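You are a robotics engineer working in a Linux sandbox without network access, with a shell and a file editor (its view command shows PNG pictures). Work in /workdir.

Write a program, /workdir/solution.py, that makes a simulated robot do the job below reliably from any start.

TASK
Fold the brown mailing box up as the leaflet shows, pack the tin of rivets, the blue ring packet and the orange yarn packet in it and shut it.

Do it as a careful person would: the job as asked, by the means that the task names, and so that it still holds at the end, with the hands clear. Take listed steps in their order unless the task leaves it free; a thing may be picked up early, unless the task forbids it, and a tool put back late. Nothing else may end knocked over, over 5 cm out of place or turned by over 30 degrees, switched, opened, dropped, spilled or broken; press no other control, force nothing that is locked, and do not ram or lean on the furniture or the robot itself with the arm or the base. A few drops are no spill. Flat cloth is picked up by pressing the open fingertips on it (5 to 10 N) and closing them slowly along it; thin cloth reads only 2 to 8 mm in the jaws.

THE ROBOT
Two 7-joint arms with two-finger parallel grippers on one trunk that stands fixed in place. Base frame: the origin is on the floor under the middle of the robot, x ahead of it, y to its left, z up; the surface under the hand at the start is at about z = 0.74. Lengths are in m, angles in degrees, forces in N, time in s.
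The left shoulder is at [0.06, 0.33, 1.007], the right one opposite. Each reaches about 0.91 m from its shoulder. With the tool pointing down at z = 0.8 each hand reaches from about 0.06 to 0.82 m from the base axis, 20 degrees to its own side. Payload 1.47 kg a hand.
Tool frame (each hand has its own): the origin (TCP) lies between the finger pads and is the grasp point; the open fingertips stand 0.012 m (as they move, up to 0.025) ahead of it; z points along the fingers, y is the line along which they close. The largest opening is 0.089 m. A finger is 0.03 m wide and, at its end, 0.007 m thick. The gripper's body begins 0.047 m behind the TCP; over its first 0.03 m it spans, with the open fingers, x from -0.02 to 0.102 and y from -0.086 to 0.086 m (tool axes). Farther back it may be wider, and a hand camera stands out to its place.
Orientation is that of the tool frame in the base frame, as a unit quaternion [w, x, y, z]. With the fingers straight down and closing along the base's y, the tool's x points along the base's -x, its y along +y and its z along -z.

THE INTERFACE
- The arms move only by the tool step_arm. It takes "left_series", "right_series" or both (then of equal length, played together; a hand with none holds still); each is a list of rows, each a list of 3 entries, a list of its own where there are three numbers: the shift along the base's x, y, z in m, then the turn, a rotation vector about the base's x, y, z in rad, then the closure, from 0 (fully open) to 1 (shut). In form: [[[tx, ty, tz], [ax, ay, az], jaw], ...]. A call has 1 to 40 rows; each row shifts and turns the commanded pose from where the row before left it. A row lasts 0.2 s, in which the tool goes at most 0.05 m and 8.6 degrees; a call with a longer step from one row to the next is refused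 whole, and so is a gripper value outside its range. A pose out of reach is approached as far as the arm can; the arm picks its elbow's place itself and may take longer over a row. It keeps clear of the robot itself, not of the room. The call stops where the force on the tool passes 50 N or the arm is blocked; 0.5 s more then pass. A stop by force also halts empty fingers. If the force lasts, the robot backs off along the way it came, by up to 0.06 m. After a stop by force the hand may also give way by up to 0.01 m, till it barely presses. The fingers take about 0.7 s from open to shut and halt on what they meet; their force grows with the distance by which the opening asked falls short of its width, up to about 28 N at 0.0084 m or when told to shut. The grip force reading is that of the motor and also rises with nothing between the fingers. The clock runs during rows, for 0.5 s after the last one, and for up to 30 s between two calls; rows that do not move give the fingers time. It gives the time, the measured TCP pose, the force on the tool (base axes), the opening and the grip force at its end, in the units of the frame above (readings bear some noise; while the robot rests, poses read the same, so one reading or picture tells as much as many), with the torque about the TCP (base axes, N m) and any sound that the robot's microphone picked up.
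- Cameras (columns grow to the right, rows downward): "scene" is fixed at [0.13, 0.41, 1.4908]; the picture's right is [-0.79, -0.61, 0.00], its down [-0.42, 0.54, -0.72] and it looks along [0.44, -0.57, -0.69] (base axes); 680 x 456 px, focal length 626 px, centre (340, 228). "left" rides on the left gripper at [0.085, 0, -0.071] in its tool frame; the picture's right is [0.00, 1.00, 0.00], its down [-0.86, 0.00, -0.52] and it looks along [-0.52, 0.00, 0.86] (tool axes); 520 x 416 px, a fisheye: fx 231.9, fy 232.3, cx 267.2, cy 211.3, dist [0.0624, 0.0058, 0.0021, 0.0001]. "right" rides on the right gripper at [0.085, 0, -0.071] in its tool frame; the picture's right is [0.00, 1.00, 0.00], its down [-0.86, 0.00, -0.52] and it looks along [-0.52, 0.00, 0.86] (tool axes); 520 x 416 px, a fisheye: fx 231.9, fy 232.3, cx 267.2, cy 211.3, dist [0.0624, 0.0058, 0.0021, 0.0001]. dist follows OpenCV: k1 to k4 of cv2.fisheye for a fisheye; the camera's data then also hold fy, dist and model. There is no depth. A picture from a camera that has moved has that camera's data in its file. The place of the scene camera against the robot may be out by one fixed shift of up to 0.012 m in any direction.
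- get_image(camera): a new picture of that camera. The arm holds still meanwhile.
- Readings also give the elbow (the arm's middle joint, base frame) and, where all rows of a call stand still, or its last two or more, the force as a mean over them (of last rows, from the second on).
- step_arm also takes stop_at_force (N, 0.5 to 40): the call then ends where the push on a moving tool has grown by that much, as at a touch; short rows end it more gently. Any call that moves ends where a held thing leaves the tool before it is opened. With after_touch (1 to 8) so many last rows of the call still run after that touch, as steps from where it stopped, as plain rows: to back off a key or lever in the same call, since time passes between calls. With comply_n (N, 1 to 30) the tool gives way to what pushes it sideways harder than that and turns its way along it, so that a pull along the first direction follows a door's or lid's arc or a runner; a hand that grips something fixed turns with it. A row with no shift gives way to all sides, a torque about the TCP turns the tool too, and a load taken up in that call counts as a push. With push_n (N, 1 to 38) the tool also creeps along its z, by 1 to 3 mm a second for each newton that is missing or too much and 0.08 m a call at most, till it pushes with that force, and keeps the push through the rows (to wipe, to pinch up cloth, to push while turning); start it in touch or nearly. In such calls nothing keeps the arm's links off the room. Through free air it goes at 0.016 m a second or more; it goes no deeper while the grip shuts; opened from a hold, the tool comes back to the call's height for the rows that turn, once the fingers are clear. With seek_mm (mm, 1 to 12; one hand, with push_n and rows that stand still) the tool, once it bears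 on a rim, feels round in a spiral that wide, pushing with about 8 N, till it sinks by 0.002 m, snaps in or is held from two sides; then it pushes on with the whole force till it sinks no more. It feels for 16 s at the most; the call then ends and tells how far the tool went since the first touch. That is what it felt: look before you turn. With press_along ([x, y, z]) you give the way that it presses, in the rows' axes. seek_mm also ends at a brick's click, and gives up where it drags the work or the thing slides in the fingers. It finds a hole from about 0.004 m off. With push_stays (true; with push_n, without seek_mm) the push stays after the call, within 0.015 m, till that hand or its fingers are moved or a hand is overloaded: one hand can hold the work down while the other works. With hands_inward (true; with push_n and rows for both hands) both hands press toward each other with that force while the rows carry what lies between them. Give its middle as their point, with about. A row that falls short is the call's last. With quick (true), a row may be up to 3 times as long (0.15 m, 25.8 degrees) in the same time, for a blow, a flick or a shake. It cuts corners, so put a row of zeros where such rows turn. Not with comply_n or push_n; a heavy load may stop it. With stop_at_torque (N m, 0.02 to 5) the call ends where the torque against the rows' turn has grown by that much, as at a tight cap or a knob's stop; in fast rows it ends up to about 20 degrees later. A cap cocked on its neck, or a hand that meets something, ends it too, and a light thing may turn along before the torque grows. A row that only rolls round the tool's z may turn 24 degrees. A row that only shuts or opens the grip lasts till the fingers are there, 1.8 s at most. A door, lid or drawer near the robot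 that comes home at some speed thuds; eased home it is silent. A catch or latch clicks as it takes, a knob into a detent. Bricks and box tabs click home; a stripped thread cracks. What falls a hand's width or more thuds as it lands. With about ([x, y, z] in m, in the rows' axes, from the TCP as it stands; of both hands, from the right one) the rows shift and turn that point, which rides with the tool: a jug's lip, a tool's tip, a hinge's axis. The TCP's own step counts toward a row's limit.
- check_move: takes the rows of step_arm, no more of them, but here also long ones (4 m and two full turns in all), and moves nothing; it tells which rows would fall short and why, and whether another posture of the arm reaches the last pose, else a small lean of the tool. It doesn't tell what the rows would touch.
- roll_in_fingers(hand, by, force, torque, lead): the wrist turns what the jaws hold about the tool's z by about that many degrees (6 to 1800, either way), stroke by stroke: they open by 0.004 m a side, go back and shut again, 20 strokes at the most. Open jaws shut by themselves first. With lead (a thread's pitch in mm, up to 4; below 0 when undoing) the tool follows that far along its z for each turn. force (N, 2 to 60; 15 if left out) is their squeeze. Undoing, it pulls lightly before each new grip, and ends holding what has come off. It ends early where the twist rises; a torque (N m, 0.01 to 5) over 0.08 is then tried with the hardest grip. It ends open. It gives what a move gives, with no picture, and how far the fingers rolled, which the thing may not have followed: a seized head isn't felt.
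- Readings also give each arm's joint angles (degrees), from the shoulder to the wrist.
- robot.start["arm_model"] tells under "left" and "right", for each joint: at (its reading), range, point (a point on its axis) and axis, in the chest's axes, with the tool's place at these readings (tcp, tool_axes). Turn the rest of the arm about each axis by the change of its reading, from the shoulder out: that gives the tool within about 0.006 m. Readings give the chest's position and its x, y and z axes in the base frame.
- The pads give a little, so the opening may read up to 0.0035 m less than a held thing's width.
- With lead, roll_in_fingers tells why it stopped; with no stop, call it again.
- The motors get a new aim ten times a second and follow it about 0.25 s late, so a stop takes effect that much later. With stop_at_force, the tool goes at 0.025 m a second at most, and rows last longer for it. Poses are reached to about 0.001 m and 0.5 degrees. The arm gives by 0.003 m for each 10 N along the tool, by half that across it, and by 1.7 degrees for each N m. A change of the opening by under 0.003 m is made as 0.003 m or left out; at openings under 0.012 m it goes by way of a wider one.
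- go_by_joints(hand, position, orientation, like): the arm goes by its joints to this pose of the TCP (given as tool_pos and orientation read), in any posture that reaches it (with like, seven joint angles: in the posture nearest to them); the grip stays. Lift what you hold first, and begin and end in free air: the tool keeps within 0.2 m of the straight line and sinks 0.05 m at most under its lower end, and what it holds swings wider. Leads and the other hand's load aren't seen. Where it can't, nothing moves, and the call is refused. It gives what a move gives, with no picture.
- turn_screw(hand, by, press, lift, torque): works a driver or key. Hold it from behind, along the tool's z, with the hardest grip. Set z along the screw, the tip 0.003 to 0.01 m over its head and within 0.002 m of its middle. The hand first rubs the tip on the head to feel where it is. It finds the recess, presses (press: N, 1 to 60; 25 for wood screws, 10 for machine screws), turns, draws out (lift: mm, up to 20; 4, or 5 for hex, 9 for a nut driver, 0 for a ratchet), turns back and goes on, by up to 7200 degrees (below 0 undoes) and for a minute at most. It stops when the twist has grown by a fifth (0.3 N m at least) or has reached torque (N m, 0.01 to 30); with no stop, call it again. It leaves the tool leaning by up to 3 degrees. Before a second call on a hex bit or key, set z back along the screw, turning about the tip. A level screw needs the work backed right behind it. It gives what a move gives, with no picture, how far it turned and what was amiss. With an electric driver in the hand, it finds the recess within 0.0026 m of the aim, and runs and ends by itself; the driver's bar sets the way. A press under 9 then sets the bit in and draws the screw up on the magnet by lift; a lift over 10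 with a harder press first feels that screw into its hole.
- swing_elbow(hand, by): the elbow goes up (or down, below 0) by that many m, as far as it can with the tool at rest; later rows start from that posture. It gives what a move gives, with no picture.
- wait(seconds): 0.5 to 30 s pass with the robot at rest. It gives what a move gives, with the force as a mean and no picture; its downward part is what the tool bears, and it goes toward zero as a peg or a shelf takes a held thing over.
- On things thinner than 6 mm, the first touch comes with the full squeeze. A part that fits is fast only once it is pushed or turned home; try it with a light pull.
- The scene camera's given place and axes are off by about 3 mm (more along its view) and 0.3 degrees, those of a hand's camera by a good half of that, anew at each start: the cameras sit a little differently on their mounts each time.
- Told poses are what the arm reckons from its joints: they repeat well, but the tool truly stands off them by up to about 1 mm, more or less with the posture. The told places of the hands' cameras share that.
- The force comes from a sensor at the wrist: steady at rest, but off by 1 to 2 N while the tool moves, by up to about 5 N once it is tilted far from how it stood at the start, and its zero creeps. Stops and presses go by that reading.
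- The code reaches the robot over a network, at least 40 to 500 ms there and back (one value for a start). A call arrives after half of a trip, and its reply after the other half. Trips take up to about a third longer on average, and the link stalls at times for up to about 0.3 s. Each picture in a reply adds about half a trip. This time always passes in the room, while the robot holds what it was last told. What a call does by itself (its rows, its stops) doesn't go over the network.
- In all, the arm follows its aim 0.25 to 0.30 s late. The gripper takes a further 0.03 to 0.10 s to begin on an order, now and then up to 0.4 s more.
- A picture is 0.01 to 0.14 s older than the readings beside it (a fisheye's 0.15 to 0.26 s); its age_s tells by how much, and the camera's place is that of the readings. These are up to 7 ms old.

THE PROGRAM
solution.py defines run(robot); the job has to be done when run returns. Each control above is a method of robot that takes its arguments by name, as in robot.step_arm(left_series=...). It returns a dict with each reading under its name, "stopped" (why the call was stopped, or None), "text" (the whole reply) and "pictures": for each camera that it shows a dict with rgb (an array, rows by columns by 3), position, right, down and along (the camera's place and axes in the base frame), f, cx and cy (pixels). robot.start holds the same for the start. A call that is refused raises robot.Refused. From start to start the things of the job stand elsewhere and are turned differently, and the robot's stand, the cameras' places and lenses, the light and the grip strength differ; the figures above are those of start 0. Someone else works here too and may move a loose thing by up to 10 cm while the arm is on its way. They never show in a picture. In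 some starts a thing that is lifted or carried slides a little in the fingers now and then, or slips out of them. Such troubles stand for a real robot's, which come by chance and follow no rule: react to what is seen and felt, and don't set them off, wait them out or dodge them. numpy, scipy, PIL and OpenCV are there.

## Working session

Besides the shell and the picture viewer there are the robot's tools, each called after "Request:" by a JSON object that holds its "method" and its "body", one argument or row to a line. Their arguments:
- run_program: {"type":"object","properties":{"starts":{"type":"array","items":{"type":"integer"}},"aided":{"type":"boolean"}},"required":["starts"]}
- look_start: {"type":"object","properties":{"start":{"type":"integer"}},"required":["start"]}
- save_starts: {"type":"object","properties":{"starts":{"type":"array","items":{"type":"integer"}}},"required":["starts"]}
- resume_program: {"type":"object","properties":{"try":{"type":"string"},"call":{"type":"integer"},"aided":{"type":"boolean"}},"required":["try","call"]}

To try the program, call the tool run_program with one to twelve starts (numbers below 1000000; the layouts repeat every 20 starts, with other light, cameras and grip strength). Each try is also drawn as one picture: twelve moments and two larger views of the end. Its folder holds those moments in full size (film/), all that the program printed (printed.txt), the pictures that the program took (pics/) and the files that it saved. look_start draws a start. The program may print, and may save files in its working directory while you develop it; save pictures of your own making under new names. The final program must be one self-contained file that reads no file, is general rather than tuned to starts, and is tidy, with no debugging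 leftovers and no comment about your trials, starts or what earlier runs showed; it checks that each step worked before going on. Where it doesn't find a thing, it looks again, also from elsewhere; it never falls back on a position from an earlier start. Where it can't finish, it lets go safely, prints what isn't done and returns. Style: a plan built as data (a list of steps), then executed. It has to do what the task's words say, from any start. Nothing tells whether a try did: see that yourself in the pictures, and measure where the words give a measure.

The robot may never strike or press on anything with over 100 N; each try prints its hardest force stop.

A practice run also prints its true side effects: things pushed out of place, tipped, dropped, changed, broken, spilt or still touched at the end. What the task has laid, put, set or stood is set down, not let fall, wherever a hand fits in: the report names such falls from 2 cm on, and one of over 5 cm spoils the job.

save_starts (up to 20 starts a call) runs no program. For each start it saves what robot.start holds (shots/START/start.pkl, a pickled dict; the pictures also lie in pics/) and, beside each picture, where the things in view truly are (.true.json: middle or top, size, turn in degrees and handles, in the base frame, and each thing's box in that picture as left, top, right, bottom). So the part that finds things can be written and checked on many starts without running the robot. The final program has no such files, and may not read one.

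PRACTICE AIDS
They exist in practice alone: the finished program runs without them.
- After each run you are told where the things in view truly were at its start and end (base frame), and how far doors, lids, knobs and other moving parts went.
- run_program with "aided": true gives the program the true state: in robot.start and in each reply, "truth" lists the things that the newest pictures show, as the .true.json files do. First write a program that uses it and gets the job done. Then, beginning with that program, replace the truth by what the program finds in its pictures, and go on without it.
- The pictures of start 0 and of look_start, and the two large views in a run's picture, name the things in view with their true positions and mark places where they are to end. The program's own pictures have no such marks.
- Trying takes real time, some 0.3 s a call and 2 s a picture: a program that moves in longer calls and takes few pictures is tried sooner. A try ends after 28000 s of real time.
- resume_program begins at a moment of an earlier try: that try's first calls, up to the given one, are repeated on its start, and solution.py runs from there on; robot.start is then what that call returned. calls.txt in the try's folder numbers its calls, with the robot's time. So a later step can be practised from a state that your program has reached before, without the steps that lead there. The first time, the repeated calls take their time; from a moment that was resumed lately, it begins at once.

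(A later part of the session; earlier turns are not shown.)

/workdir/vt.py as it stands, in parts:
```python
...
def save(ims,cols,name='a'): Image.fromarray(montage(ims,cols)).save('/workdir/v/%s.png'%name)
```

Request:
{"method": "run_program", "body": {
  "starts": [44,49,50,51,64,84,55,57],
  "aided": true
}}

```text
start 44: the program ran to its end; ended at 874 s after 430 calls; force stops 0; side effects: none; picture: runs/063_start44/film.png
truly, at the start (base frame, m): brown mailing box middle [0.665, -0.262, 0.741], turned -173.0 degrees; tin of rivets middle [0.517, 0.032, 0.754], turned -40.0 degrees; brown mailing box inside top [0.665, -0.263, 0.743], turned -173.0 degrees; blue ring packet middle [0.569, 0.093, 0.754], turned -40.0 degrees; orange yarn packet middle [0.619, 0.153, 0.754], turned -40.0 degrees; brown mailing box right side middle [0.566, -0.275, 0.741], turned to -0.0 degrees (shut 90.0, open 0.0); small picking board middle [0.569, 0.093, 0.743], turned -40.0 degrees; brown mailing box right front ear middle [0.553, -0.174, 0.741], turned to -0.0 degrees (shut 90.0, open 0.0); brown mailing box right back ear middle [0.579, -0.372, 0.741], turned to 0.0 degrees (shut 90.0, open 0.0); brown mailing box front wall middle [0.652, -0.163, 0.741], turned to -0.0 degrees (shut 90.0, open 0.0); brown mailing box back wall middle [0.677, -0.36, 0.741], turned to -0.0 degrees (shut 90.0, open 0.0); brown mailing box wall top middle [0.648, -0.138, 0.741], turned to -0.0 degrees (shut 90.0, open 0.0); brown mailing box inner wall middle [0.645, -0.112, 0.741], turned to 0.0 degrees (shut 90.0, open 0.0); brown mailing box right lid wing middle [0.602, -0.468, 0.741], turned to 0.0 degrees (shut 90.0, open 0.0); brown mailing box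 left side middle [0.763, -0.249, 0.741], turned to -0.0 degrees (shut 90.0, open 0.0); brown mailing box lid middle [0.69, -0.453, 0.741], turned to 0.0 degrees (shut 90.0, open 0.0)
truly, at the end (base frame, m): brown mailing box middle [0.53, -0.123, 0.741], turned 179.0 degrees; brown mailing box inside top [0.53, -0.124, 0.743], turned 179.0 degrees; brown mailing box wall top middle [0.532, -0.049, 0.787], turned to 89.7 degrees (shut 90.0, open 0.0); brown mailing box back wall middle [0.529, -0.2, 0.764], turned to 87.3 degrees (shut 90.0, open 0.0); brown mailing box lid middle [0.53, -0.13, 0.786], turned to 93.2 degrees (shut 90.0, open 0.0); brown mailing box front wall middle [0.532, -0.046, 0.764], turned to 89.3 degrees (shut 90.0, open 0.0); brown mailing box lid flap middle [0.532, -0.057, 0.767], turned to 86.4 degrees (shut 90.0, open 0.0); brown mailing box inner wall middle [0.532, -0.053, 0.764], turned to 89.4 degrees (shut 90.0, open 0.0); brown mailing box left back ear middle [0.58, -0.197, 0.764], turned to 89.4 degrees (shut 90.0, open 0.0); brown mailing box left front ear middle [0.58, -0.05, 0.764], turned to 89.6 degrees (shut 90.0, open 0.0); brown mailing box right lid wing middle [0.46, -0.126, 0.769], turned to 95.6 degrees (shut 90.0, open 0.0); small picking board middle [0.568, 0.093, 0.743], turned -40.0 degrees; brown mailing box left lid wing middle [0.601, -0.128, 0.769], turned to 94.1 degrees (shut 90.0, open 0.0); brown mailing box right side middle [0.454, -0.121, 0.764], turned to 89.2 degrees (shut 90.0, open 0.0); brown mailing box left side middle [0.607, -0.124, 0.764], turned to 89.2 degrees (shut 90.0, open 0.0)
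truly, parts that move: brown mailing box right side turns from 90 (shut) to 0 (open) degrees: -0 at the start, -0 to 124.8 on the way, 89.2 at the end; brown mailing box right front ear turns from 90 (shut) to 0 (open) degrees: -0 at the start, -0 to 135.6 on the way, 89.6 at the end; brown mailing box right back ear turns from 90 (shut) to 0 (open) degrees: 0 at the start, 0 to 154.5 on the way, 89.4 at the end; brown mailing box front wall turns from 90 (shut) to 0 (open) degrees: -0 at the start, -0.2 to 90.5 on the way, 89.3 at the end; brown mailing box back wall turns from 90 (shut) to 0 (open) degrees: -0 at the start, -0.4 to 90.9 on the way, 87.3 at the end; brown mailing box wall top turns from 90 (shut) to 0 (open) degrees: -0 at the start, -0 to 92 on the way, 89.7 at the end; brown mailing box inner wall turns from 90 (shut) to 0 (open) degrees: 0 at the start, 0 to 119 on the way, 89.4 at the end; brown mailing box right lid wing turns from 90 (shut) to 0 (open) degrees: 0 at the start, 0 to 161 on the way, 95.6 at the end

start 49: the program ran to its end; ended at 805 s after 411 calls; force stops 0; side effects: none; picture: runs/063_start49/film.png
truly, at the start (base frame, m): brown mailing box middle [0.402, -0.054, 0.741], turned 178.0 degrees; tin of rivets middle [0.366, 0.262, 0.754], turned -78.0 degrees; brown mailing box inside top [0.402, -0.056, 0.743], turned 178.0 degrees; blue ring packet middle [0.444, 0.278, 0.754], turned -78.0 degrees; orange yarn packet middle [0.52, 0.294, 0.754], turned -78.0 degrees; red club t-shirt middle [0.461, 0.528, 0.77], its own corners (two of the hem, then the upper outer ends) [[0.427, 0.512, 0.747], [0.454, 0.51, 0.741], [0.519, 0.442, 0.741], [0.433, 0.628, 0.741]], the middle of its top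 edge [0.503, 0.554, 0.741], 21% lying open; brown mailing box left side middle [0.501, -0.058, 0.741], turned to 0.0 degrees (shut 90.0, open 0.0); brown mailing box left front ear middle [0.504, 0.044, 0.741], turned to -0.0 degrees (shut 90.0, open 0.0); small picking board middle [0.444, 0.278, 0.743], turned -78.0 degrees; brown mailing box front wall middle [0.405, 0.045, 0.741], turned to -0.0 degrees (shut 90.0, open 0.0); brown mailing box wall top middle [0.406, 0.071, 0.741], turned to -0.0 degrees (shut 90.0, open 0.0); box folding leaflet middle [0.702, -0.087, 0.873], turned -94.0 degrees; brown mailing box inner wall middle [0.407, 0.096, 0.741], turned to 0.0 degrees (shut 90.0, open 0.0); brown mailing box left back ear middle [0.497, -0.156, 0.741], turned to 0.0 degrees (shut 90.0, open 0.0); brown mailing box back wall middle [0.398, -0.154, 0.741], turned to -0.0 degrees (shut 90.0, open 0.0); brown mailing box right side middle [0.303, -0.051, 0.741], turned to 0.0 degrees (shut 90.0, open 0.0)
truly, at the end (base frame, m): brown mailing box middle [0.422, -0.09, 0.741], turned 180.0 degrees; brown mailing box inside top [0.422, -0.092, 0.743], turned 180.0 degrees; brown mailing box wall top middle [0.422, -0.017, 0.787], turned to 90.2 degrees (shut 90.0, open 0.0); brown mailing box back wall middle [0.422, -0.168, 0.764], turned to 87.3 degrees (shut 90.0, open 0.0); brown mailing box lid middle [0.422, -0.098, 0.786], turned to 93.5 degrees (shut 90.0, open 0.0); brown mailing box front wall middle [0.422, -0.014, 0.764], turned to 89.3 degrees (shut 90.0, open 0.0); brown mailing box lid flap middle [0.422, -0.025, 0.767], turned to 86.1 degrees (shut 90.0, open 0.0); brown mailing box inner wall middle [0.422, -0.021, 0.764], turned to 88.9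 degrees (shut 90.0, open 0.0); brown mailing box left back ear middle [0.474, -0.164, 0.764], turned to 89.4 degrees (shut 90.0, open 0.0); brown mailing box left front ear middle [0.471, -0.017, 0.764], turned to 89.6 degrees (shut 90.0, open 0.0); brown mailing box left lid wing middle [0.493, -0.095, 0.768], turned to 95.0 degrees (shut 90.0, open 0.0); brown mailing box right side middle [0.346, -0.09, 0.764], turned to 89.3 degrees (shut 90.0, open 0.0); brown mailing box left side middle [0.499, -0.091, 0.764], turned to 89.3 degrees (shut 90.0, open 0.0); small picking board middle [0.444, 0.278, 0.743], turned -78.0 degrees; box folding leaflet middle [0.702, -0.087, 0.873], turned -94.0 degrees
truly, parts that move: brown mailing box left side turns from 90 (shut) to 0 (open) degrees: 0 at the start, 0 to 125.8 on the way, 89.3 at the end; brown mailing box left front ear turns from 90 (shut) to 0 (open) degrees: -0 at the start, -0 to 135.8 on the way, 89.6 at the end; brown mailing box front wall turns from 90 (shut) to 0 (open) degrees: -0 at the start, -0.2 to 90.5 on the way, 89.3 at the end; brown mailing box wall top turns from 90 (shut) to 0 (open) degrees: -0 at the start, -0 to 92.6 on the way, 90.2 at the end; brown mailing box inner wall turns from 90 (shut) to 0 (open) degrees: 0 at the start, 0 to 119.3 on the way, 88.9 at the end; brown mailing box left back ear turns from 90 (shut) to 0 (open) degrees: 0 at the start, 0 to 152.3 on the way, 89.4 at the end; brown mailing box back wall turns from 90 (shut) to 0 (open) degrees: -0 at the start, -0.8 to 91.2 on the way, 87.3 at the end; brown mailing box right side turns from 90 (shut) to 0 (open) degrees: 0 at the start, 0 to 125.1 on the way, 89.3 at the end

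start 50: the program ran to its end; ended at 859 s after 409 calls; force stops 0; side effects: none; picture: runs/063_start50/film.png
truly, at the start (base frame, m): brown mailing box middle [0.481, -0.214, 0.741], turned -169.0 degrees; tin of rivets middle [0.548, 0.124, 0.754], turned 78.0 degrees; brown mailing box inside top [0.481, -0.216, 0.743], turned -169.0 degrees; blue ring packet middle [0.47, 0.141, 0.754], turned 78.0 degrees; orange yarn packet middle [0.394, 0.157, 0.754], turned 78.0 degrees; brown mailing box back wall middle [0.499, -0.312, 0.741], turned to -0.0 degrees (shut 90.0, open 0.0); brown mailing box lid middle [0.516, -0.404, 0.741], turned to 0.0 degrees (shut 90.0, open 0.0); brown mailing box right back ear middle [0.402, -0.329, 0.741], turned to 0.0 degrees (shut 90.0, open 0.0); brown mailing box left back ear middle [0.596, -0.293, 0.741], turned to 0.0 degrees (shut 90.0, open 0.0); brown mailing box right lid wing middle [0.429, -0.423, 0.741], turned to 0.0 degrees (shut 90.0, open 0.0); brown mailing box left lid wing middle [0.604, -0.39, 0.741], turned to 0.0 degrees (shut 90.0, open 0.0); small picking board middle [0.47, 0.141, 0.743], turned 78.0 degrees; brown mailing box right side middle [0.383, -0.232, 0.741], turned to -0.0 degrees (shut 90.0, open 0.0); brown mailing box left side middle [0.578, -0.196, 0.741], turned to -0.0 degrees (shut 90.0, open 0.0); brown mailing box lid flap middle [0.533, -0.492, 0.741], turned to 0.0 degrees (shut 90.0, open 0.0); brown mailing box front wall middle [0.462, -0.116, 0.741], turned to -0.0 degrees (shut 90.0, open 0.0)
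truly, at the end (base frame, m): brown mailing box middle [0.421, -0.132, 0.741], turned -179.0 degrees; brown mailing box inside top [0.421, -0.133, 0.743], turned -179.0 degrees; brown mailing box wall top middle [0.42, -0.058, 0.787], turned to 88.7 degrees (shut 90.0, open 0.0); brown mailing box back wall middle [0.422, -0.209, 0.764], turned to 88.6 degrees (shut 90.0, open 0.0); brown mailing box lid middle [0.421, -0.138, 0.786], turned to 91.8 degrees (shut 90.0, open 0.0); brown mailing box front wall middle [0.42, -0.055, 0.764], turned to 89.3 degrees (shut 90.0, open 0.0); brown mailing box lid flap middle [0.42, -0.066, 0.768], turned to 88.1 degrees (shut 90.0, open 0.0); brown mailing box inner wall middle [0.42, -0.062, 0.764], turned to 90.4 degrees (shut 90.0, open 0.0); brown mailing box left back ear middle [0.474, -0.204, 0.764], turned to 89.4 degrees (shut 90.0, open 0.0); brown mailing box left front ear middle [0.468, -0.057, 0.764], turned to 89.6 degrees (shut 90.0, open 0.0); brown mailing box right lid wing middle [0.351, -0.136, 0.769], turned to 95.8 degrees (shut 90.0, open 0.0); brown mailing box left lid wing middle [0.491, -0.134, 0.769], turned to 95.6 degrees (shut 90.0, open 0.0); brown mailing box right side middle [0.344, -0.133, 0.764], turned to 89.1 degrees (shut 90.0, open 0.0); brown mailing box left side middle [0.498, -0.13, 0.764], turned to 89.1 degrees (shut 90.0, open 0.0); small picking board middle [0.47, 0.141, 0.743], turned 78.0 degrees; box folding leaflet middle [0.773, -0.071, 0.873], turned -90.0 degrees
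truly, parts that move: brown mailing box back wall turns from 90 (shut) to 0 (open) degrees: -0 at the start, -0.9 to 91.4 on the way, 88.6 at the end; brown mailing box lid turns from 90 (shut) to 0 (open) degrees: 0 at the start, -0.2 to 91.8 on the way, 91.8 at the end; brown mailing box right back ear turns from 90 (shut) to 0 (open) degrees: 0 at the start, 0 to 153.2 on the way, 90.1 at the end; brown mailing box left back ear turns from 90 (shut) to 0 (open) degrees: 0 at the start, 0 to 151.5 on the way, 89.4 at the end; brown mailing box right lid wing turns from 90 (shut) to 0 (open) degrees: 0 at the start, 0 to 161 on the way, 95.8 at the end; brown mailing box left lid wing turns from 90 (shut) to 0 (open) degrees: 0 at the start, 0 to 160.9 on the way, 95.6 at the end; brown mailing box right side turns from 90 (shut) to 0 (open) degrees: -0 at the start, -0 to 127.9 on the way, 89.1 at the end; brown mailing box left side turns from 90 (shut) to 0 (open) degrees: -0 at the start, -0 to 124.7 on the way, 89.1 at the end

start 51: the program ran to its end; ended at 1017 s after 512 calls; force stops 0; side effects: none; picture: runs/063_start51/film.png
truly, at the start (base frame, m): brown mailing box middle [0.524, -0.074, 0.741], turned 146.0 degrees; tin of rivets middle [0.67, 0.235, 0.754], turned 72.0 degrees; brown mailing box inside top [0.523, -0.076, 0.743], turned 146.0 degrees; blue ring packet middle [0.594, 0.26, 0.754], turned 72.0 degrees; orange yarn packet middle [0.52, 0.284, 0.754], turned 72.0 degrees; brown mailing box back wall middle [0.468, -0.157, 0.741], turned to -0.0 degrees (shut 90.0, open 0.0); brown mailing box right back ear middle [0.387, -0.101, 0.741], turned to 0.0 degrees (shut 90.0, open 0.0); brown mailing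 box right side middle [0.441, -0.019, 0.741], turned to 0.0 degrees (shut 90.0, open 0.0); brown mailing box lid middle [0.416, -0.235, 0.741], turned to 0.0 degrees (shut 90.0, open 0.0); brown mailing box right lid wing middle [0.34, -0.187, 0.741], turned to 0.0 degrees (shut 90.0, open 0.0); brown mailing box left back ear middle [0.551, -0.211, 0.741], turned to 0.0 degrees (shut 90.0, open 0.0); brown mailing box left side middle [0.606, -0.129, 0.741], turned to 0.0 degrees (shut 90.0, open 0.0); brown mailing box left lid wing middle [0.488, -0.287, 0.741], turned to 0.0 degrees (shut 90.0, open 0.0); brown mailing box front wall middle [0.579, 0.008, 0.741], turned to -0.0 degrees (shut 90.0, open 0.0); brown mailing box lid flap middle [0.366, -0.309, 0.741], turned to 0.0 degrees (shut 90.0, open 0.0); brown mailing box right front ear middle [0.498, 0.065, 0.741], turned to -0.0 degrees (shut 90.0, open 0.0)
truly, at the end (base frame, m): brown mailing box middle [0.453, -0.127, 0.741], turned 177.0 degrees; brown mailing box inside top [0.453, -0.129, 0.743], turned 177.0 degrees; brown mailing box wall top middle [0.456, -0.053, 0.787], turned to 89.4 degrees (shut 90.0, open 0.0); brown mailing box back wall middle [0.45, -0.205, 0.764], turned to 87.2 degrees (shut 90.0, open 0.0); brown mailing box lid flap middle [0.456, -0.062, 0.77], turned to 87.1 degrees (shut 90.0, open 0.0); brown mailing box lid middle [0.453, -0.134, 0.787], turned to 92.4 degrees (shut 90.0, open 0.0); brown mailing box front wall middle [0.457, -0.05, 0.764], turned to 89.3 degrees (shut 90.0, open 0.0); brown mailing box inner wall middle [0.456, -0.057, 0.764], turned to 89.7 degrees (shut 90.0, open 0.0); brown mailing box left back ear middle [0.501, -0.203, 0.764], turned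 to 89.3 degrees (shut 90.0, open 0.0); brown mailing box left front ear middle [0.505, -0.056, 0.764], turned to 89.6 degrees (shut 90.0, open 0.0); brown mailing box right lid wing middle [0.382, -0.128, 0.77], turned to 95.2 degrees (shut 90.0, open 0.0); brown mailing box left lid wing middle [0.523, -0.134, 0.77], turned to 94.4 degrees (shut 90.0, open 0.0); brown mailing box right side middle [0.376, -0.123, 0.764], turned to 89.1 degrees (shut 90.0, open 0.0); brown mailing box left side middle [0.53, -0.13, 0.764], turned to 89.1 degrees (shut 90.0, open 0.0); small picking board middle [0.593, 0.26, 0.743], turned 72.0 degrees; box folding leaflet middle [0.795, -0.104, 0.873], turned -95.0 degrees
truly, parts that move: brown mailing box back wall turns from 90 (shut) to 0 (open) degrees: -0 at the start, -0.8 to 91.4 on the way, 87.2 at the end; brown mailing box right back ear turns from 90 (shut) to 0 (open) degrees: 0 at the start, 0 to 153.2 on the way, 89.3 at the end; brown mailing box right side turns from 90 (shut) to 0 (open) degrees: 0 at the start, 0 to 127.4 on the way, 89.1 at the end; brown mailing box lid turns from 90 (shut) to 0 (open) degrees: 0 at the start, -0.1 to 92.4 on the way, 92.4 at the end; brown mailing box right lid wing turns from 90 (shut) to 0 (open) degrees: 0 at the start, 0 to 160.1 on the way, 95.2 at the end; brown mailing box left back ear turns from 90 (shut) to 0 (open) degrees: 0 at the start, 0 to 152.6 on the way, 89.3 at the end; brown mailing box left side turns from 90 (shut) to 0 (open) degrees: 0 at the start, 0 to 124.9 on the way, 89.1 at the end; brown mailing box left lid wing turns from 90 (shut) to 0 (open) degrees: 0 at the start, 0 to 159 on the way, 94.4 at the end

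start 64: the program ran to its end; ended at 914 s after 442 calls; force stops 0; side effects: none; picture: runs/063_start64/film.png
truly, at the start (base frame, m): brown mailing box middle [0.665, -0.262, 0.741], turned -173.0 degrees; tin of rivets middle [0.517, 0.032, 0.754], turned -40.0 degrees; brown mailing box inside top [0.665, -0.263, 0.743], turned -173.0 degrees; blue ring packet middle [0.569, 0.093, 0.754], turned -40.0 degrees; orange yarn packet middle [0.619, 0.153, 0.754], turned -40.0 degrees; small picking board middle [0.569, 0.093, 0.743], turned -40.0 degrees; brown mailing box right front ear middle [0.553, -0.174, 0.741], turned to -0.0 degrees (shut 90.0, open 0.0); brown mailing box right side middle [0.566, -0.275, 0.741], turned to -0.0 degrees (shut 90.0, open 0.0); red club t-shirt middle [0.661, 0.428, 0.77], its own corners (two of the hem, then the upper outer ends) [[0.627, 0.413, 0.747], [0.654, 0.41, 0.741], [0.719, 0.342, 0.741], [0.633, 0.528, 0.741]], the middle of its top edge [0.703, 0.454, 0.741], 21% lying open; brown mailing box right back ear middle [0.579, -0.372, 0.741], turned to 0.0 degrees (shut 90.0, open 0.0); brown mailing box front wall middle [0.652, -0.163, 0.741], turned to -0.0 degrees (shut 90.0, open 0.0); brown mailing box wall top middle [0.648, -0.138, 0.741], turned to -0.0 degrees (shut 90.0, open 0.0); brown mailing box inner wall middle [0.645, -0.112, 0.741], turned to 0.0 degrees (shut 90.0, open 0.0); brown mailing box back wall middle [0.677, -0.36, 0.741], turned to -0.0 degrees (shut 90.0, open 0.0); brown mailing box right lid wing middle [0.602, -0.468, 0.741], turned to 0.0 degrees (shut 90.0, open 0.0)
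truly, at the end (base frame, m): brown mailing box middle [0.532, -0.128, 0.741], turned 180.0 degrees; brown mailing box inside top [0.532, -0.13, 0.743], turned 180.0 degrees; brown mailing box wall top middle [0.532, -0.055, 0.786], turned to 91.0 degrees (shut 90.0, open 0.0); brown mailing box back wall middle [0.531, -0.206, 0.764], turned to 87.8 degrees (shut 90.0, open 0.0); brown mailing box lid middle [0.532, -0.135, 0.785], turned to 93.1 degrees (shut 90.0, open 0.0); brown mailing box front wall middle [0.532, -0.052, 0.764], turned to 89.3 degrees (shut 90.0, open 0.0); brown mailing box lid flap middle [0.532, -0.063, 0.766], turned to 86.6 degrees (shut 90.0, open 0.0); brown mailing box inner wall middle [0.532, -0.059, 0.764], turned to 88.1 degrees (shut 90.0, open 0.0); brown mailing box left back ear middle [0.582, -0.202, 0.764], turned to 89.4 degrees (shut 90.0, open 0.0); brown mailing box left front ear middle [0.58, -0.055, 0.764], turned to 89.6 degrees (shut 90.0, open 0.0); brown mailing box left lid wing middle [0.602, -0.133, 0.768], turned to 94.6 degrees (shut 90.0, open 0.0); small picking board middle [0.569, 0.093, 0.743], turned -40.0 degrees; brown mailing box right side middle [0.455, -0.128, 0.764], turned to 89.3 degrees (shut 90.0, open 0.0); brown mailing box left side middle [0.608, -0.129, 0.764], turned to 89.3 degrees (shut 90.0, open 0.0)
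truly, parts that move: brown mailing box right front ear turns from 90 (shut) to 0 (open) degrees: -0 at the start, -0 to 134.7 on the way, 89.6 at the end; brown mailing box right side turns from 90 (shut) to 0 (open) degrees: -0 at the start, -0 to 127.8 on the way, 89.3 at the end; brown mailing box right back ear turns from 90 (shut) to 0 (open) degrees: 0 at the start, 0 to 153 on the way, 89.8 at the end; brown mailing box front wall turns from 90 (shut) to 0 (open) degrees: -0 at the start, -0.2 to 90.5 on the way, 89.3 at the end; brown mailing box wall top turns from 90 (shut) to 0 (open) degrees: -0 at the start, -0 to 93.3 on the way, 91 at the end; brown mailing box inner wall turns from 90 (shut) to 0 (open) degrees: 0 at the start, 0 to 119.1 on the way, 88.1 at the end; brown mailing box back wall turns from 90 (shut) to 0 (open) degrees: -0 at the start, -0.7 to 91.1 on the way, 87.8 at the end; brown mailing box right lid wing turns from 90 (shut) to 0 (open) degrees: 0 at the start, 0 to 162.7 on the way, 96.7 at the end

start 84: the program ran to its end; ended at 565 s after 285 calls; force stops 0; side effects: none; picture: runs/063_start84/film.png
truly, at the start (base frame, m): brown mailing box middle [0.665, -0.262, 0.741], turned -173.0 degrees; tin of rivets middle [0.517, 0.032, 0.754], turned -40.0 degrees; brown mailing box inside top [0.665, -0.263, 0.743], turned -173.0 degrees; blue ring packet middle [0.569, 0.093, 0.754], turned -40.0 degrees; orange yarn packet middle [0.619, 0.153, 0.754], turned -40.0 degrees; brown mailing box right side middle [0.566, -0.275, 0.741], turned to -0.0 degrees (shut 90.0, open 0.0); brown mailing box right back ear middle [0.579, -0.372, 0.741], turned to 0.0 degrees (shut 90.0, open 0.0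); brown mailing box right front ear middle [0.553, -0.174, 0.741], turned to -0.0 degrees (shut 90.0, open 0.0); small picking board middle [0.569, 0.093, 0.743], turned -40.0 degrees; brown mailing box right lid wing middle [0.602, -0.468, 0.741], turned to 0.0 degrees (shut 90.0, open 0.0); brown mailing box back wall middle [0.677, -0.36, 0.741], turned to -0.0 degrees (shut 90.0, open 0.0); brown mailing box front wall middle [0.652, -0.163, 0.741], turned to -0.0 degrees (shut 90.0, open 0.0); brown mailing box wall top middle [0.648, -0.138, 0.741], turned to -0.0 degrees (shut 90.0, open 0.0); brown mailing box inner wall middle [0.645, -0.112, 0.741], turned to 0.0 degrees (shut 90.0, open 0.0); brown mailing box lid middle [0.69, -0.453, 0.741], turned to 0.0 degrees (shut 90.0, open 0.0); brown mailing box left side middle [0.763, -0.249, 0.741], turned to -0.0 degrees (shut 90.0, open 0.0)
truly, at the end (base frame, m): brown mailing box middle [0.536, -0.147, 0.791], turned 179.0 degrees; tin of rivets middle [0.517, 0.032, 0.754], turned -40.0 degrees; brown mailing box inside top [0.536, -0.149, 0.791], turned 179.0 degrees; blue ring packet middle [0.569, 0.093, 0.754], turned -40.0 degrees; orange yarn packet middle [0.619, 0.153, 0.754], turned -40.0 degrees; brown mailing box wall top middle [0.536, -0.12, 0.873], turned to 89.3 degrees (shut 90.0, open 0.0); brown mailing box inner wall middle [0.536, -0.108, 0.853], turned to 89.8 degrees (shut 90.0, open 0.0); brown mailing box front wall middle [0.536, -0.103, 0.858], turned to 89.3 degrees (shut 90.0, open 0.0); brown mailing box right side middle [0.459, -0.161, 0.808], turned to 89.2 degrees (shut 90.0, open 0.0); brown mailing box left side middle [0.613, -0.162, 0.808], turned to 89.2 degrees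 (shut 90.0, open 0.0); brown mailing box right back ear middle [0.484, -0.217, 0.761], turned to 88.9 degrees (shut 90.0, open 0.0); brown mailing box left back ear middle [0.587, -0.219, 0.761], turned to 88.2 degrees (shut 90.0, open 0.0); brown mailing box back wall middle [0.535, -0.228, 0.741], turned to 40.1 degrees (shut 90.0, open 0.0); brown mailing box right lid wing middle [0.445, -0.324, 0.742], turned to 0.3 degrees (shut 90.0, open 0.0); brown mailing box lid middle [0.534, -0.322, 0.742], turned to -0.0 degrees (shut 90.0, open 0.0); brown mailing box lid flap middle [0.533, -0.412, 0.742], turned to 0.2 degrees (shut 90.0, open 0.0)
truly, parts that move: brown mailing box right side turns from 90 (shut) to 0 (open) degrees: -0 at the start, -0 to 126.7 on the way, 89.2 at the end; brown mailing box right back ear turns from 90 (shut) to 0 (open) degrees: 0 at the start, 0 to 153 on the way, 88.9 at the end; brown mailing box right front ear turns from 90 (shut) to 0 (open) degrees: -0 at the start, -0 to 136.4 on the way, 89.6 at the end; brown mailing box right lid wing turns from 90 (shut) to 0 (open) degrees: 0 at the start, 0 to 0.3 on the way, 0.3 at the end; brown mailing box back wall turns from 90 (shut) to 0 (open) degrees: -0 at the start, -0.8 to 91.1 on the way, 40.1 at the end; brown mailing box front wall turns from 90 (shut) to 0 (open) degrees: -0 at the start, -0.2 to 90.5 on the way, 89.3 at the end; brown mailing box wall top turns from 90 (shut) to 0 (open) degrees: -0 at the start, -0 to 91.5 on the way, 89.3 at the end; brown mailing box inner wall turns from 90 (shut) to 0 (open) degrees: 0 at the start, 0 to 117.6 on the way, 89.8 at the end

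start 55: the program ran to its end; ended at 795 s after 410 calls; force stops 0; side effects: none; picture: runs/063_start55/film.png
truly, at the start (base frame, m): brown mailing box middle [0.416, -0.178, 0.741], turned 148.0 degrees; tin of rivets middle [0.42, 0.246, 0.754], turned 146.0 degrees; brown mailing box inside top [0.415, -0.179, 0.743], turned 148.0 degrees; blue ring packet middle [0.376, 0.179, 0.754], turned 146.0 degrees; orange yarn packet middle [0.333, 0.114, 0.754], turned 146.0 degrees; brown mailing box front wall middle [0.468, -0.093, 0.741], turned to -0.0 degrees (shut 90.0, open 0.0); brown mailing box wall top middle [0.481, -0.071, 0.741], turned to -0.0 degrees (shut 90.0, open 0.0); brown mailing box left side middle [0.5, -0.23, 0.741], turned to 0.0 degrees (shut 90.0, open 0.0); small picking board middle [0.376, 0.179, 0.743], turned 146.0 degrees; brown mailing box right side middle [0.331, -0.126, 0.741], turned to 0.0 degrees (shut 90.0, open 0.0); brown mailing box left front ear middle [0.553, -0.143, 0.741], turned to -0.0 degrees (shut 90.0, open 0.0); brown mailing box inner wall middle [0.495, -0.049, 0.741], turned to 0.0 degrees (shut 90.0, open 0.0); brown mailing box right front ear middle [0.385, -0.039, 0.741], turned to -0.0 degrees (shut 90.0, open 0.0); brown mailing box back wall middle [0.364, -0.262, 0.741], turned to -0.0 degrees (shut 90.0, open 0.0); brown mailing box left back ear middle [0.448, -0.313, 0.741], turned to 0.0 degrees (shut 90.0, open 0.0); brown mailing box right back ear middle [0.28, -0.21, 0.741], turned to 0.0 degrees (shut 90.0, open 0.0)
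truly, at the end (base frame, m): brown mailing box middle [0.42, -0.146, 0.741], turned 178.0 degrees; brown mailing box inside top [0.42, -0.148, 0.743], turned 178.0 degrees; brown mailing box wall top middle [0.422, -0.073, 0.787], turned to 88.9 degrees (shut 90.0, open 0.0); brown mailing box back wall middle [0.418, -0.224, 0.764], turned to 87.3 degrees (shut 90.0, open 0.0); brown mailing box lid middle [0.42, -0.153, 0.786], turned to 93.4 degrees (shut 90.0, open 0.0); brown mailing box front wall middle [0.422, -0.07, 0.764], turned to 89.3 degrees (shut 90.0, open 0.0); brown mailing box lid flap middle [0.422, -0.081, 0.767], turned to 86.2 degrees (shut 90.0, open 0.0); brown mailing box left back ear middle [0.469, -0.221, 0.764], turned to 89.4 degrees (shut 90.0, open 0.0); brown mailing box inner wall middle [0.422, -0.077, 0.764], turned to 90.2 degrees (shut 90.0, open 0.0); brown mailing box left front ear middle [0.47, -0.075, 0.764], turned to 89.6 degrees (shut 90.0, open 0.0); brown mailing box right lid wing middle [0.35, -0.149, 0.769], turned to 96.1 degrees (shut 90.0, open 0.0); brown mailing box left lid wing middle [0.49, -0.153, 0.769], turned to 96.2 degrees (shut 90.0, open 0.0); brown mailing box right side middle [0.343, -0.144, 0.764], turned to 89.2 degrees (shut 90.0, open 0.0); brown mailing box left side middle [0.497, -0.149, 0.764], turned to 89.2 degrees (shut 90.0, open 0.0); small picking board middle [0.376, 0.18, 0.743], turned 146.0 degrees; box folding leaflet middle [0.72, -0.198, 0.873], turned -104.0 degrees
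truly, parts that move: brown mailing box front wall turns from 90 (shut) to 0 (open) degrees: -0 at the start, -0.2 to 90.5 on the way, 89.3 at the end; brown mailing box wall top turns from 90 (shut) to 0 (open) degrees: -0 at the start, -0 to 91 on the way, 88.9 at the end; brown mailing box left side turns from 90 (shut) to 0 (open) degrees: 0 at the start, 0 to 127.1 on the way, 89.2 at the end; brown mailing box right side turns from 90 (shut) to 0 (open) degrees: 0 at the start, 0 to 125.5 on the way, 89.2 at the end; brown mailing box left front ear turns from 90 (shut) to 0 (open) degrees: -0 at the start, -0 to 136 on the way, 89.6 at the end; brown mailing box inner wall turns from 90 (shut) to 0 (open) degrees: 0 at the start, 0 to 118.9 on the way, 90.2 at the end; brown mailing box right front ear turns from 90 (shut) to 0 (open) degrees: -0 at the start, -0 to 136 on the way, 89.6 at the end; brown mailing box back wall turns from 90 (shut) to 0 (open) degrees: -0 at the start, -0.8 to 90.9 on the way, 87.3 at the end

start 57: the program ran to its end; ended at 933 s after 421 calls; force stops 0; side effects: none; picture: runs/063_start57/film.png
truly, at the start (base frame, m): brown mailing box middle [0.561, -0.275, 0.741], turned -159.0 degrees; tin of rivets middle [0.52, 0.025, 0.754], turned -8.0 degrees; brown mailing box inside top [0.561, -0.277, 0.743], turned -159.0 degrees; blue ring packet middle [0.531, 0.104, 0.754], turned -8.0 degrees; orange yarn packet middle [0.541, 0.182, 0.754], turned -8.0 degrees; small picking board middle [0.531, 0.104, 0.743], turned -8.0 degrees; brown mailing box right front ear middle [0.431, -0.216, 0.741], turned to -0.0 degrees (shut 90.0, open 0.0); brown mailing box right side middle [0.468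, -0.311, 0.741], turned to -0.0 degrees (shut 90.0, open 0.0); brown mailing box front wall middle [0.525, -0.183, 0.741], turned to -0.0 degrees (shut 90.0, open 0.0); brown mailing box wall top middle [0.515, -0.159, 0.741], turned to -0.0 degrees (shut 90.0, open 0.0); brown mailing box inner wall middle [0.506, -0.135, 0.741], turned to 0.0 degrees (shut 90.0, open 0.0); brown mailing box right back ear middle [0.504, -0.403, 0.741], turned to 0.0 degrees (shut 90.0, open 0.0); brown mailing box left front ear middle [0.616, -0.144, 0.741], turned to -0.0 degrees (shut 90.0, open 0.0); brown mailing box back wall middle [0.597, -0.368, 0.741], turned to -0.0 degrees (shut 90.0, open 0.0); brown mailing box left side middle [0.653, -0.239, 0.741], turned to -0.0 degrees (shut 90.0, open 0.0); red club t-shirt middle [0.611, 0.428, 0.77], its own corners (two of the hem, then the upper outer ends) [[0.577, 0.412, 0.747], [0.604, 0.41, 0.741], [0.669, 0.342, 0.741], [0.583, 0.528, 0.741]], the middle of its top edge [0.653, 0.454, 0.741], 21% lying open
truly, at the end (base frame, m): brown mailing box middle [0.483, -0.131, 0.741], turned -180.0 degrees; brown mailing box inside top [0.483, -0.133, 0.743], turned -180.0 degrees; brown mailing box wall top middle [0.482, -0.058, 0.786], turned to 91.0 degrees (shut 90.0, open 0.0); brown mailing box back wall middle [0.483, -0.209, 0.764], turned to 87.7 degrees (shut 90.0, open 0.0); brown mailing box lid middle [0.483, -0.138, 0.785], turned to 93.2 degrees (shut 90.0, open 0.0); brown mailing box front wall middle [0.482, -0.054, 0.764], turned to 89.3 degrees (shut 90.0, open 0.0); brown mailing box lid flap middle [0.482, -0.066, 0.766], turned to 86.5 degrees (shut 90.0, open 0.0); brown mailing box inner wall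 middle [0.482, -0.062, 0.764], turned to 88.1 degrees (shut 90.0, open 0.0); brown mailing box left back ear middle [0.534, -0.204, 0.764], turned to 89.4 degrees (shut 90.0, open 0.0); brown mailing box left front ear middle [0.53, -0.058, 0.764], turned to 89.6 degrees (shut 90.0, open 0.0); brown mailing box left lid wing middle [0.553, -0.135, 0.768], turned to 94.3 degrees (shut 90.0, open 0.0); brown mailing box right side middle [0.406, -0.132, 0.764], turned to 89.3 degrees (shut 90.0, open 0.0); brown mailing box left side middle [0.559, -0.131, 0.764], turned to 89.3 degrees (shut 90.0, open 0.0); small picking board middle [0.531, 0.104, 0.743], turned -8.0 degrees; box folding leaflet middle [0.869, -0.057, 0.873], turned -75.0 degrees
truly, parts that move: brown mailing box right front ear turns from 90 (shut) to 0 (open) degrees: -0 at the start, -0 to 134.3 on the way, 89.6 at the end; brown mailing box right side turns from 90 (shut) to 0 (open) degrees: -0 at the start, -0 to 127.9 on the way, 89.3 at the end; brown mailing box front wall turns from 90 (shut) to 0 (open) degrees: -0 at the start, -0.2 to 90.5 on the way, 89.3 at the end; brown mailing box wall top turns from 90 (shut) to 0 (open) degrees: -0 at the start, -0 to 93 on the way, 91 at the end; brown mailing box inner wall turns from 90 (shut) to 0 (open) degrees: 0 at the start, 0 to 118.5 on the way, 88.1 at the end; brown mailing box right back ear turns from 90 (shut) to 0 (open) degrees: 0 at the start, 0 to 153.7 on the way, 89.7 at the end; brown mailing box left front ear turns from 90 (shut) to 0 (open) degrees: -0 at the start, -0 to 135.3 on the way, 89.6 at the end; brown mailing box back wall turns from 90 (shut) to 0 (open) degrees: -0 at the start, -0.7 to 91.3 on the way,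 87.7 at the end
```

```bash
cd /workdir && for r in 44 49 50 51 55 57 64 84; do echo == $r; grep -e Could -e 'drag:' -e GAVE runs/063_start$r/log.txt | cut -c1-220; done; echo; grep -e drag -e '^[0-9]* bring' -e '^\(1\|8\|10\) ' runs/063_start51/log.txt | cut -c1-100; echo; awk '/^10 /{p=1} p' runs/063_start84/log.txt | sed -e 's/\.\([] ]\)/\1/g' -e 's/  */ /g' | cut -c1-260 | head -40
```

```text
== 44
== 49
== 50
== 51
Could not bring the blank within reach: the box would not slide to its place
== 55
== 57
== 64
== 84
Could not fold up the near wing: a pose was out of reach
Could not fold up the near wing: a pose was out of reach
Could not fold up the near wing: a pose was out of reach
GAVE UP

    drag from [526 -76 145.9] to [452 -130 180]
    drag from [478 -135 171.2] to [452 -130 180]
    drag from [477 -133 172.8] to [452 -130 180]
    drag from [476 -133 173.1] to [452 -130 180]
    drag from [475 -133 173.5] to [452 -130 180]
    drag from [472 -132 174.2] to [452 -130 180]
    drag from [472 -133 174.4] to [452 -130 180]
    drag from [471 -133 174.9] to [452 -130 180]
    drag from [466 -133 176.0] to [452 -130 180]
    drag from [464 -130 177.0] to [452 -130 180]
1 ank within reach @8 t245 [462 -130 177] ag[0.99, 0.99, 0.99, 0.99, 0.99, 0.99, 0.99, 0.98, 0.99, 0
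8 ont within reach @273 t551 [456 -126 178] ag[] cl999 F0/0 j4 999/999 j5 0/0 j6 999/999 j7 0/0 | er
10 lid within reach @317 t633 [456 -126 178] ag[] cl999 F0/0 j4 999/999 j5 0/0 j6 999/999 j7 0/0 | e

10 lid within reach @244 t501 [535 -128 180] ag[0.99] cl87 F5/9 j4 68/115 j5 20/9 j6 37/32 j7 42/10 | err[ 2 -1.7] 0.0 nbe=88 fbe=89 fw=89/84
11 se the back wall @255 t544 [537 -129 180] ag[0.98] cl69 F10/19 j4 34/114 j5 25/43 j6 30/42 j7 138/73 | err[1 0.1] -0.5 nbe=89 fbe=88 fw=89/84 tilt=40
 @275 err[1 0.1] -0.5 ns=89.2 tilt=40.0
 @276 err[1 0.1] -0.5 ns=89.2 tilt=40.0
 @277 ['left hand out of reach, approached as far as the arm can: row 4 (row 4: the arm is stretched; short by 0.011 m and 0.0 degrees)']
 @277 l[ 3 164 70] g0 F[0.1 0 0 ] err[1 0.1] -0.5 ns=89.2 tilt=40.0
Could not fold up the near wing: a pose was out of reach
 @278 err[1 0.1] -0.5 ns=89.2 tilt=40.0
 @279 err[1 0.1] -0.5 ns=89.2 tilt=40.0
 @280 err[1 0.1] -0.5 ns=89.2 tilt=40.0
 @281 ['left hand out of reach, approached as far as the arm can: row 2 (row 2: joint 4 at its end (1 is at the shoulder); short by 0.02 m and 6.0 degrees)']
 @281 err[1 0.1] -0.5 ns=89.2 tilt=40.0
Could not fold up the near wing: a pose was out of reach
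 @282 err[1 0.1] -0.5 ns=89.2 tilt=40.0
 @283 err[1 0.1] -0.5 ns=89.2 tilt=40.0
 @284 err[1 0.1] -0.5 ns=89.2 tilt=40.0
 @285 ['left hand out of reach, approached as far as the arm can: row 1 (row 1: joint 4 at its end (1 is at the shoulder); short by 0.013 m and 4.0 degrees)']
 @285 err[1 0.1] -0.5 ns=89.2 tilt=40.0
Could not fold up the near wing: a pose was out of reach
12 up the near wing @274 t565 [537 -129 180] ag[] cl33 F1/1 j4 -3/114 j5 9/3 j6 67/54 j7 140/93 | err[1 0.1] -0.5 nbe=89 fbe=88 fw=89/84 tilt=40
GAVE UP
```

```bash
cd /workdir && cat dry.py; ls runs/063_start51/pics | head -30 | grep png | tr '\n' ' '; ls runs/063_start51/film; for r in 44 49 50 55 57 64 84; do echo == $r; grep -e drag -e '^\(1\|8\|10\) ' runs/063_start$r/log.txt | sed -e 's/ag\[.*//' -e 's/drag from//' -e 's/  */ /g'| tr '\n' ';'; echo; done
```

```text
# dry run: least elbow bend (j4) / IK miss / least j6 per step for given box places
import sys,pickle
exec(open('/workdir/solution.py').read().split('# ======================= DEV')[0])
start=pickle.load(open('/workdir/shots/0/start.pkl','rb'))
class Dry(Hands):
    def __init__(s):
        s.arms={h:Arm(h,start) for h in HANDS}; s.reading=start; s.aim={h:Hands.pose(s,h) for h in HANDS}; s.heard=''; s.log={h:[] for h in HANDS}; s.cl=999
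    def pose(s,h): return s.aim[h]._replace(gap=9.0)
    def force(s,h): return s.f.get(h,vec(0,0,20))
    def tare(s,h): pass
    def wait(s,t): pass
    def bearing(s,h,force,give,shift=0.0): s.f[h]=force; return moved(s.aim[h],shift)
    def ease(s,h,p): s.go(h,p)
    def move(s,step=45,swing=8,still=0,touch=None,**ways):
        s.heard='click'
        for f in in_steps(s.aim,[dict(zip(ways,p)) for p in zip(*ways.values())],60,30):
            s.aim={**s.aim,**f}
            A,B=(hand_balls(s.aim[h]) for h in HANDS); s.cl=min(s.cl,(np.linalg.norm(A[:,None,:3]-B[None,:,:3],axis=2)-A[:,3][:,None]-B[:,3][None]).min())
            for h,p in f.items():
                q=s.arms[h].posture(p); s.log[h].append((np.linalg.norm(s.arms[h].forward(q)[0]-p.place),q[3],q[5],abs(q[6])))
        return True
def dry(x,y,steps):
    job=Job.__new__(Job); job.hands=Dry(); job.box=Box(x=x,y=y,yaw=180); job.hands.f={}; out=[]
    for k,st in enumerate(PLAN):
        if k in steps:
            H=job.hands; H.aim={'left':job.box.tip((10,-140,220),pointing_down(FAR)),'right':job.box.tip((10,120,220),pointing_down(FAR))}; H.log={h:[] for h in HANDS}; H.cl=999; H.f={}
            try: st.action(job,**st.settings)
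            except Setback as e: out.append('!'+str(e)[:20])
            out.append('%d:'%k+'/'.join(('MISS%.0f'%np.max(np.array(v)[:,0]) if np.max(np.array(v)[:,0])>2 else '%.0f'%np.min(np.array(v)[:,1])) for v in H.log.values())+' c%.0f'%H.cl)
        job.box=job.box.but({n:a[0] for n,a in st.result.items()})
    print(x,y,'  '.join(out))
if __name__=='__main__':
    from multiprocessing import Pool
    Pool(6).starmap(dry,[(552,-241,(3,4,5,6,7)),(522,-180,(9,)),(500,-200,(9,)),(430,-130,(3,4,5,6,7,9)),(522,-130,(11,12,13,14,15,19)),(470,-125,(11,12,13,14,15,19))])
000_left.png 000_right.png 000_scene.png 009_left.png 010_right.png 024_left.png 025_right.png 039_left.png 040_right.png 053_left.png 054_right.png 067_left.png 068_right.png 081_left.png 082_right.png 00_0s.png
01_39s.png
02_75s.png
03_119s.png
04_168s.png
05_241s.png
06_340s.png
07_473s.png
08_654s.png
09_768s.png
10_897s.png
11_1017s.png
== 44
 [666 -260 187.4] to [552 -260 180]; [564 -259 191.4] to [552 -228 180];1 ank within reach @8 t63 [551 -232 184] ; [546 -227 184.8] to [527 -169 180];8 ont within reach @177 t395 [529 -170 181] ; [528 -169 180.7] to [527 -122 180];10 lid within reach @232 t505 [531 -124 180] ;
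== 49
 [402 -51 177.7] to [420 -130 180];1 ank within reach @8 t45 [427 -138 180] ;8 ont within reach @168 t337 [424 -136 182] ; [426 -137 181.9] to [420 -90 180];10 lid within reach @213 t448 [424 -90 180] ;
== 50
 [481 -214 190.7] to [420 -214 180]; [421 -219 183.8] to [420 -130 180];1 ank within reach @8 t71 [424 -131 181] ;8 ont within reach @179 t386 [418 -129 181] ;10 lid within reach @222 t472 [422 -129 181] ;
== 55
 [416 -177 148.0] to [420 -177 180]; [435 -178 169.1] to [420 -145 180];1 ank within reach @8 t64 [429 -144 177] ;8 ont within reach @179 t360 [420 -143 179] ;10 lid within reach @223 t439 [421 -143 179] ;
== 57
 [562 -272 201.5] to [500 -270 180]; [497 -276 188.6] to [500 -220 180];1 ank within reach @8 t75 [499 -225 183] ;8 ont within reach @179 t409 [491 -221 182] ; [493 -220 182.2] to [475 -128 180];10 lid within reach @223 t529 [483 -130 180] ;
== 64
 [668 -261 187.3] to [552 -261 180]; [575 -261 191.4] to [552 -229 180]; [552 -233 184.0] to [552 -229 180];1 ank within reach @8 t86 [552 -230 182] ; [543 -226 182.5] to [527 -167 180];8 ont within reach @188 t425 [532 -169 181] ; [535 -169 179.8] to [527 -123 180];10 lid within reach @244 t538 [532 -125 180] ;
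== 84
 [669 -262 187.6] to [556 -262 180]; [579 -260 191.2] to [556 -230 180]; [557 -234 184.0] to [556 -230 180];1 ank within reach @8 t82 [556 -232 182] ; [549 -228 182.6] to [531 -166 180];8 ont within reach @188 t396 [536 -170 181] ; [536 -171 179.9] to [531 -127 180];10 lid within reach @244 t501 [535 -128 180] ;
```

```bash
cd /workdir && python - <<'E'
from PIL import Image
import glob
d='runs/063_start51/'
ims=[Image.open(d+f).convert('RGB') for f in ('pics/040_right.png','pics/039_left.png','film/02_75s.png','film/03_119s.png')]
W=Image.new('RGB',(1200,872))
W.paste(ims[0],(0,0)); W.paste(ims[1],(0,430)); W.paste(ims[2].resize((650,436)),(540,0)); W.paste(ims[3].resize((650,436)),(540,436)); W.save('v/a.png')
E
```

```text
(no output)
```

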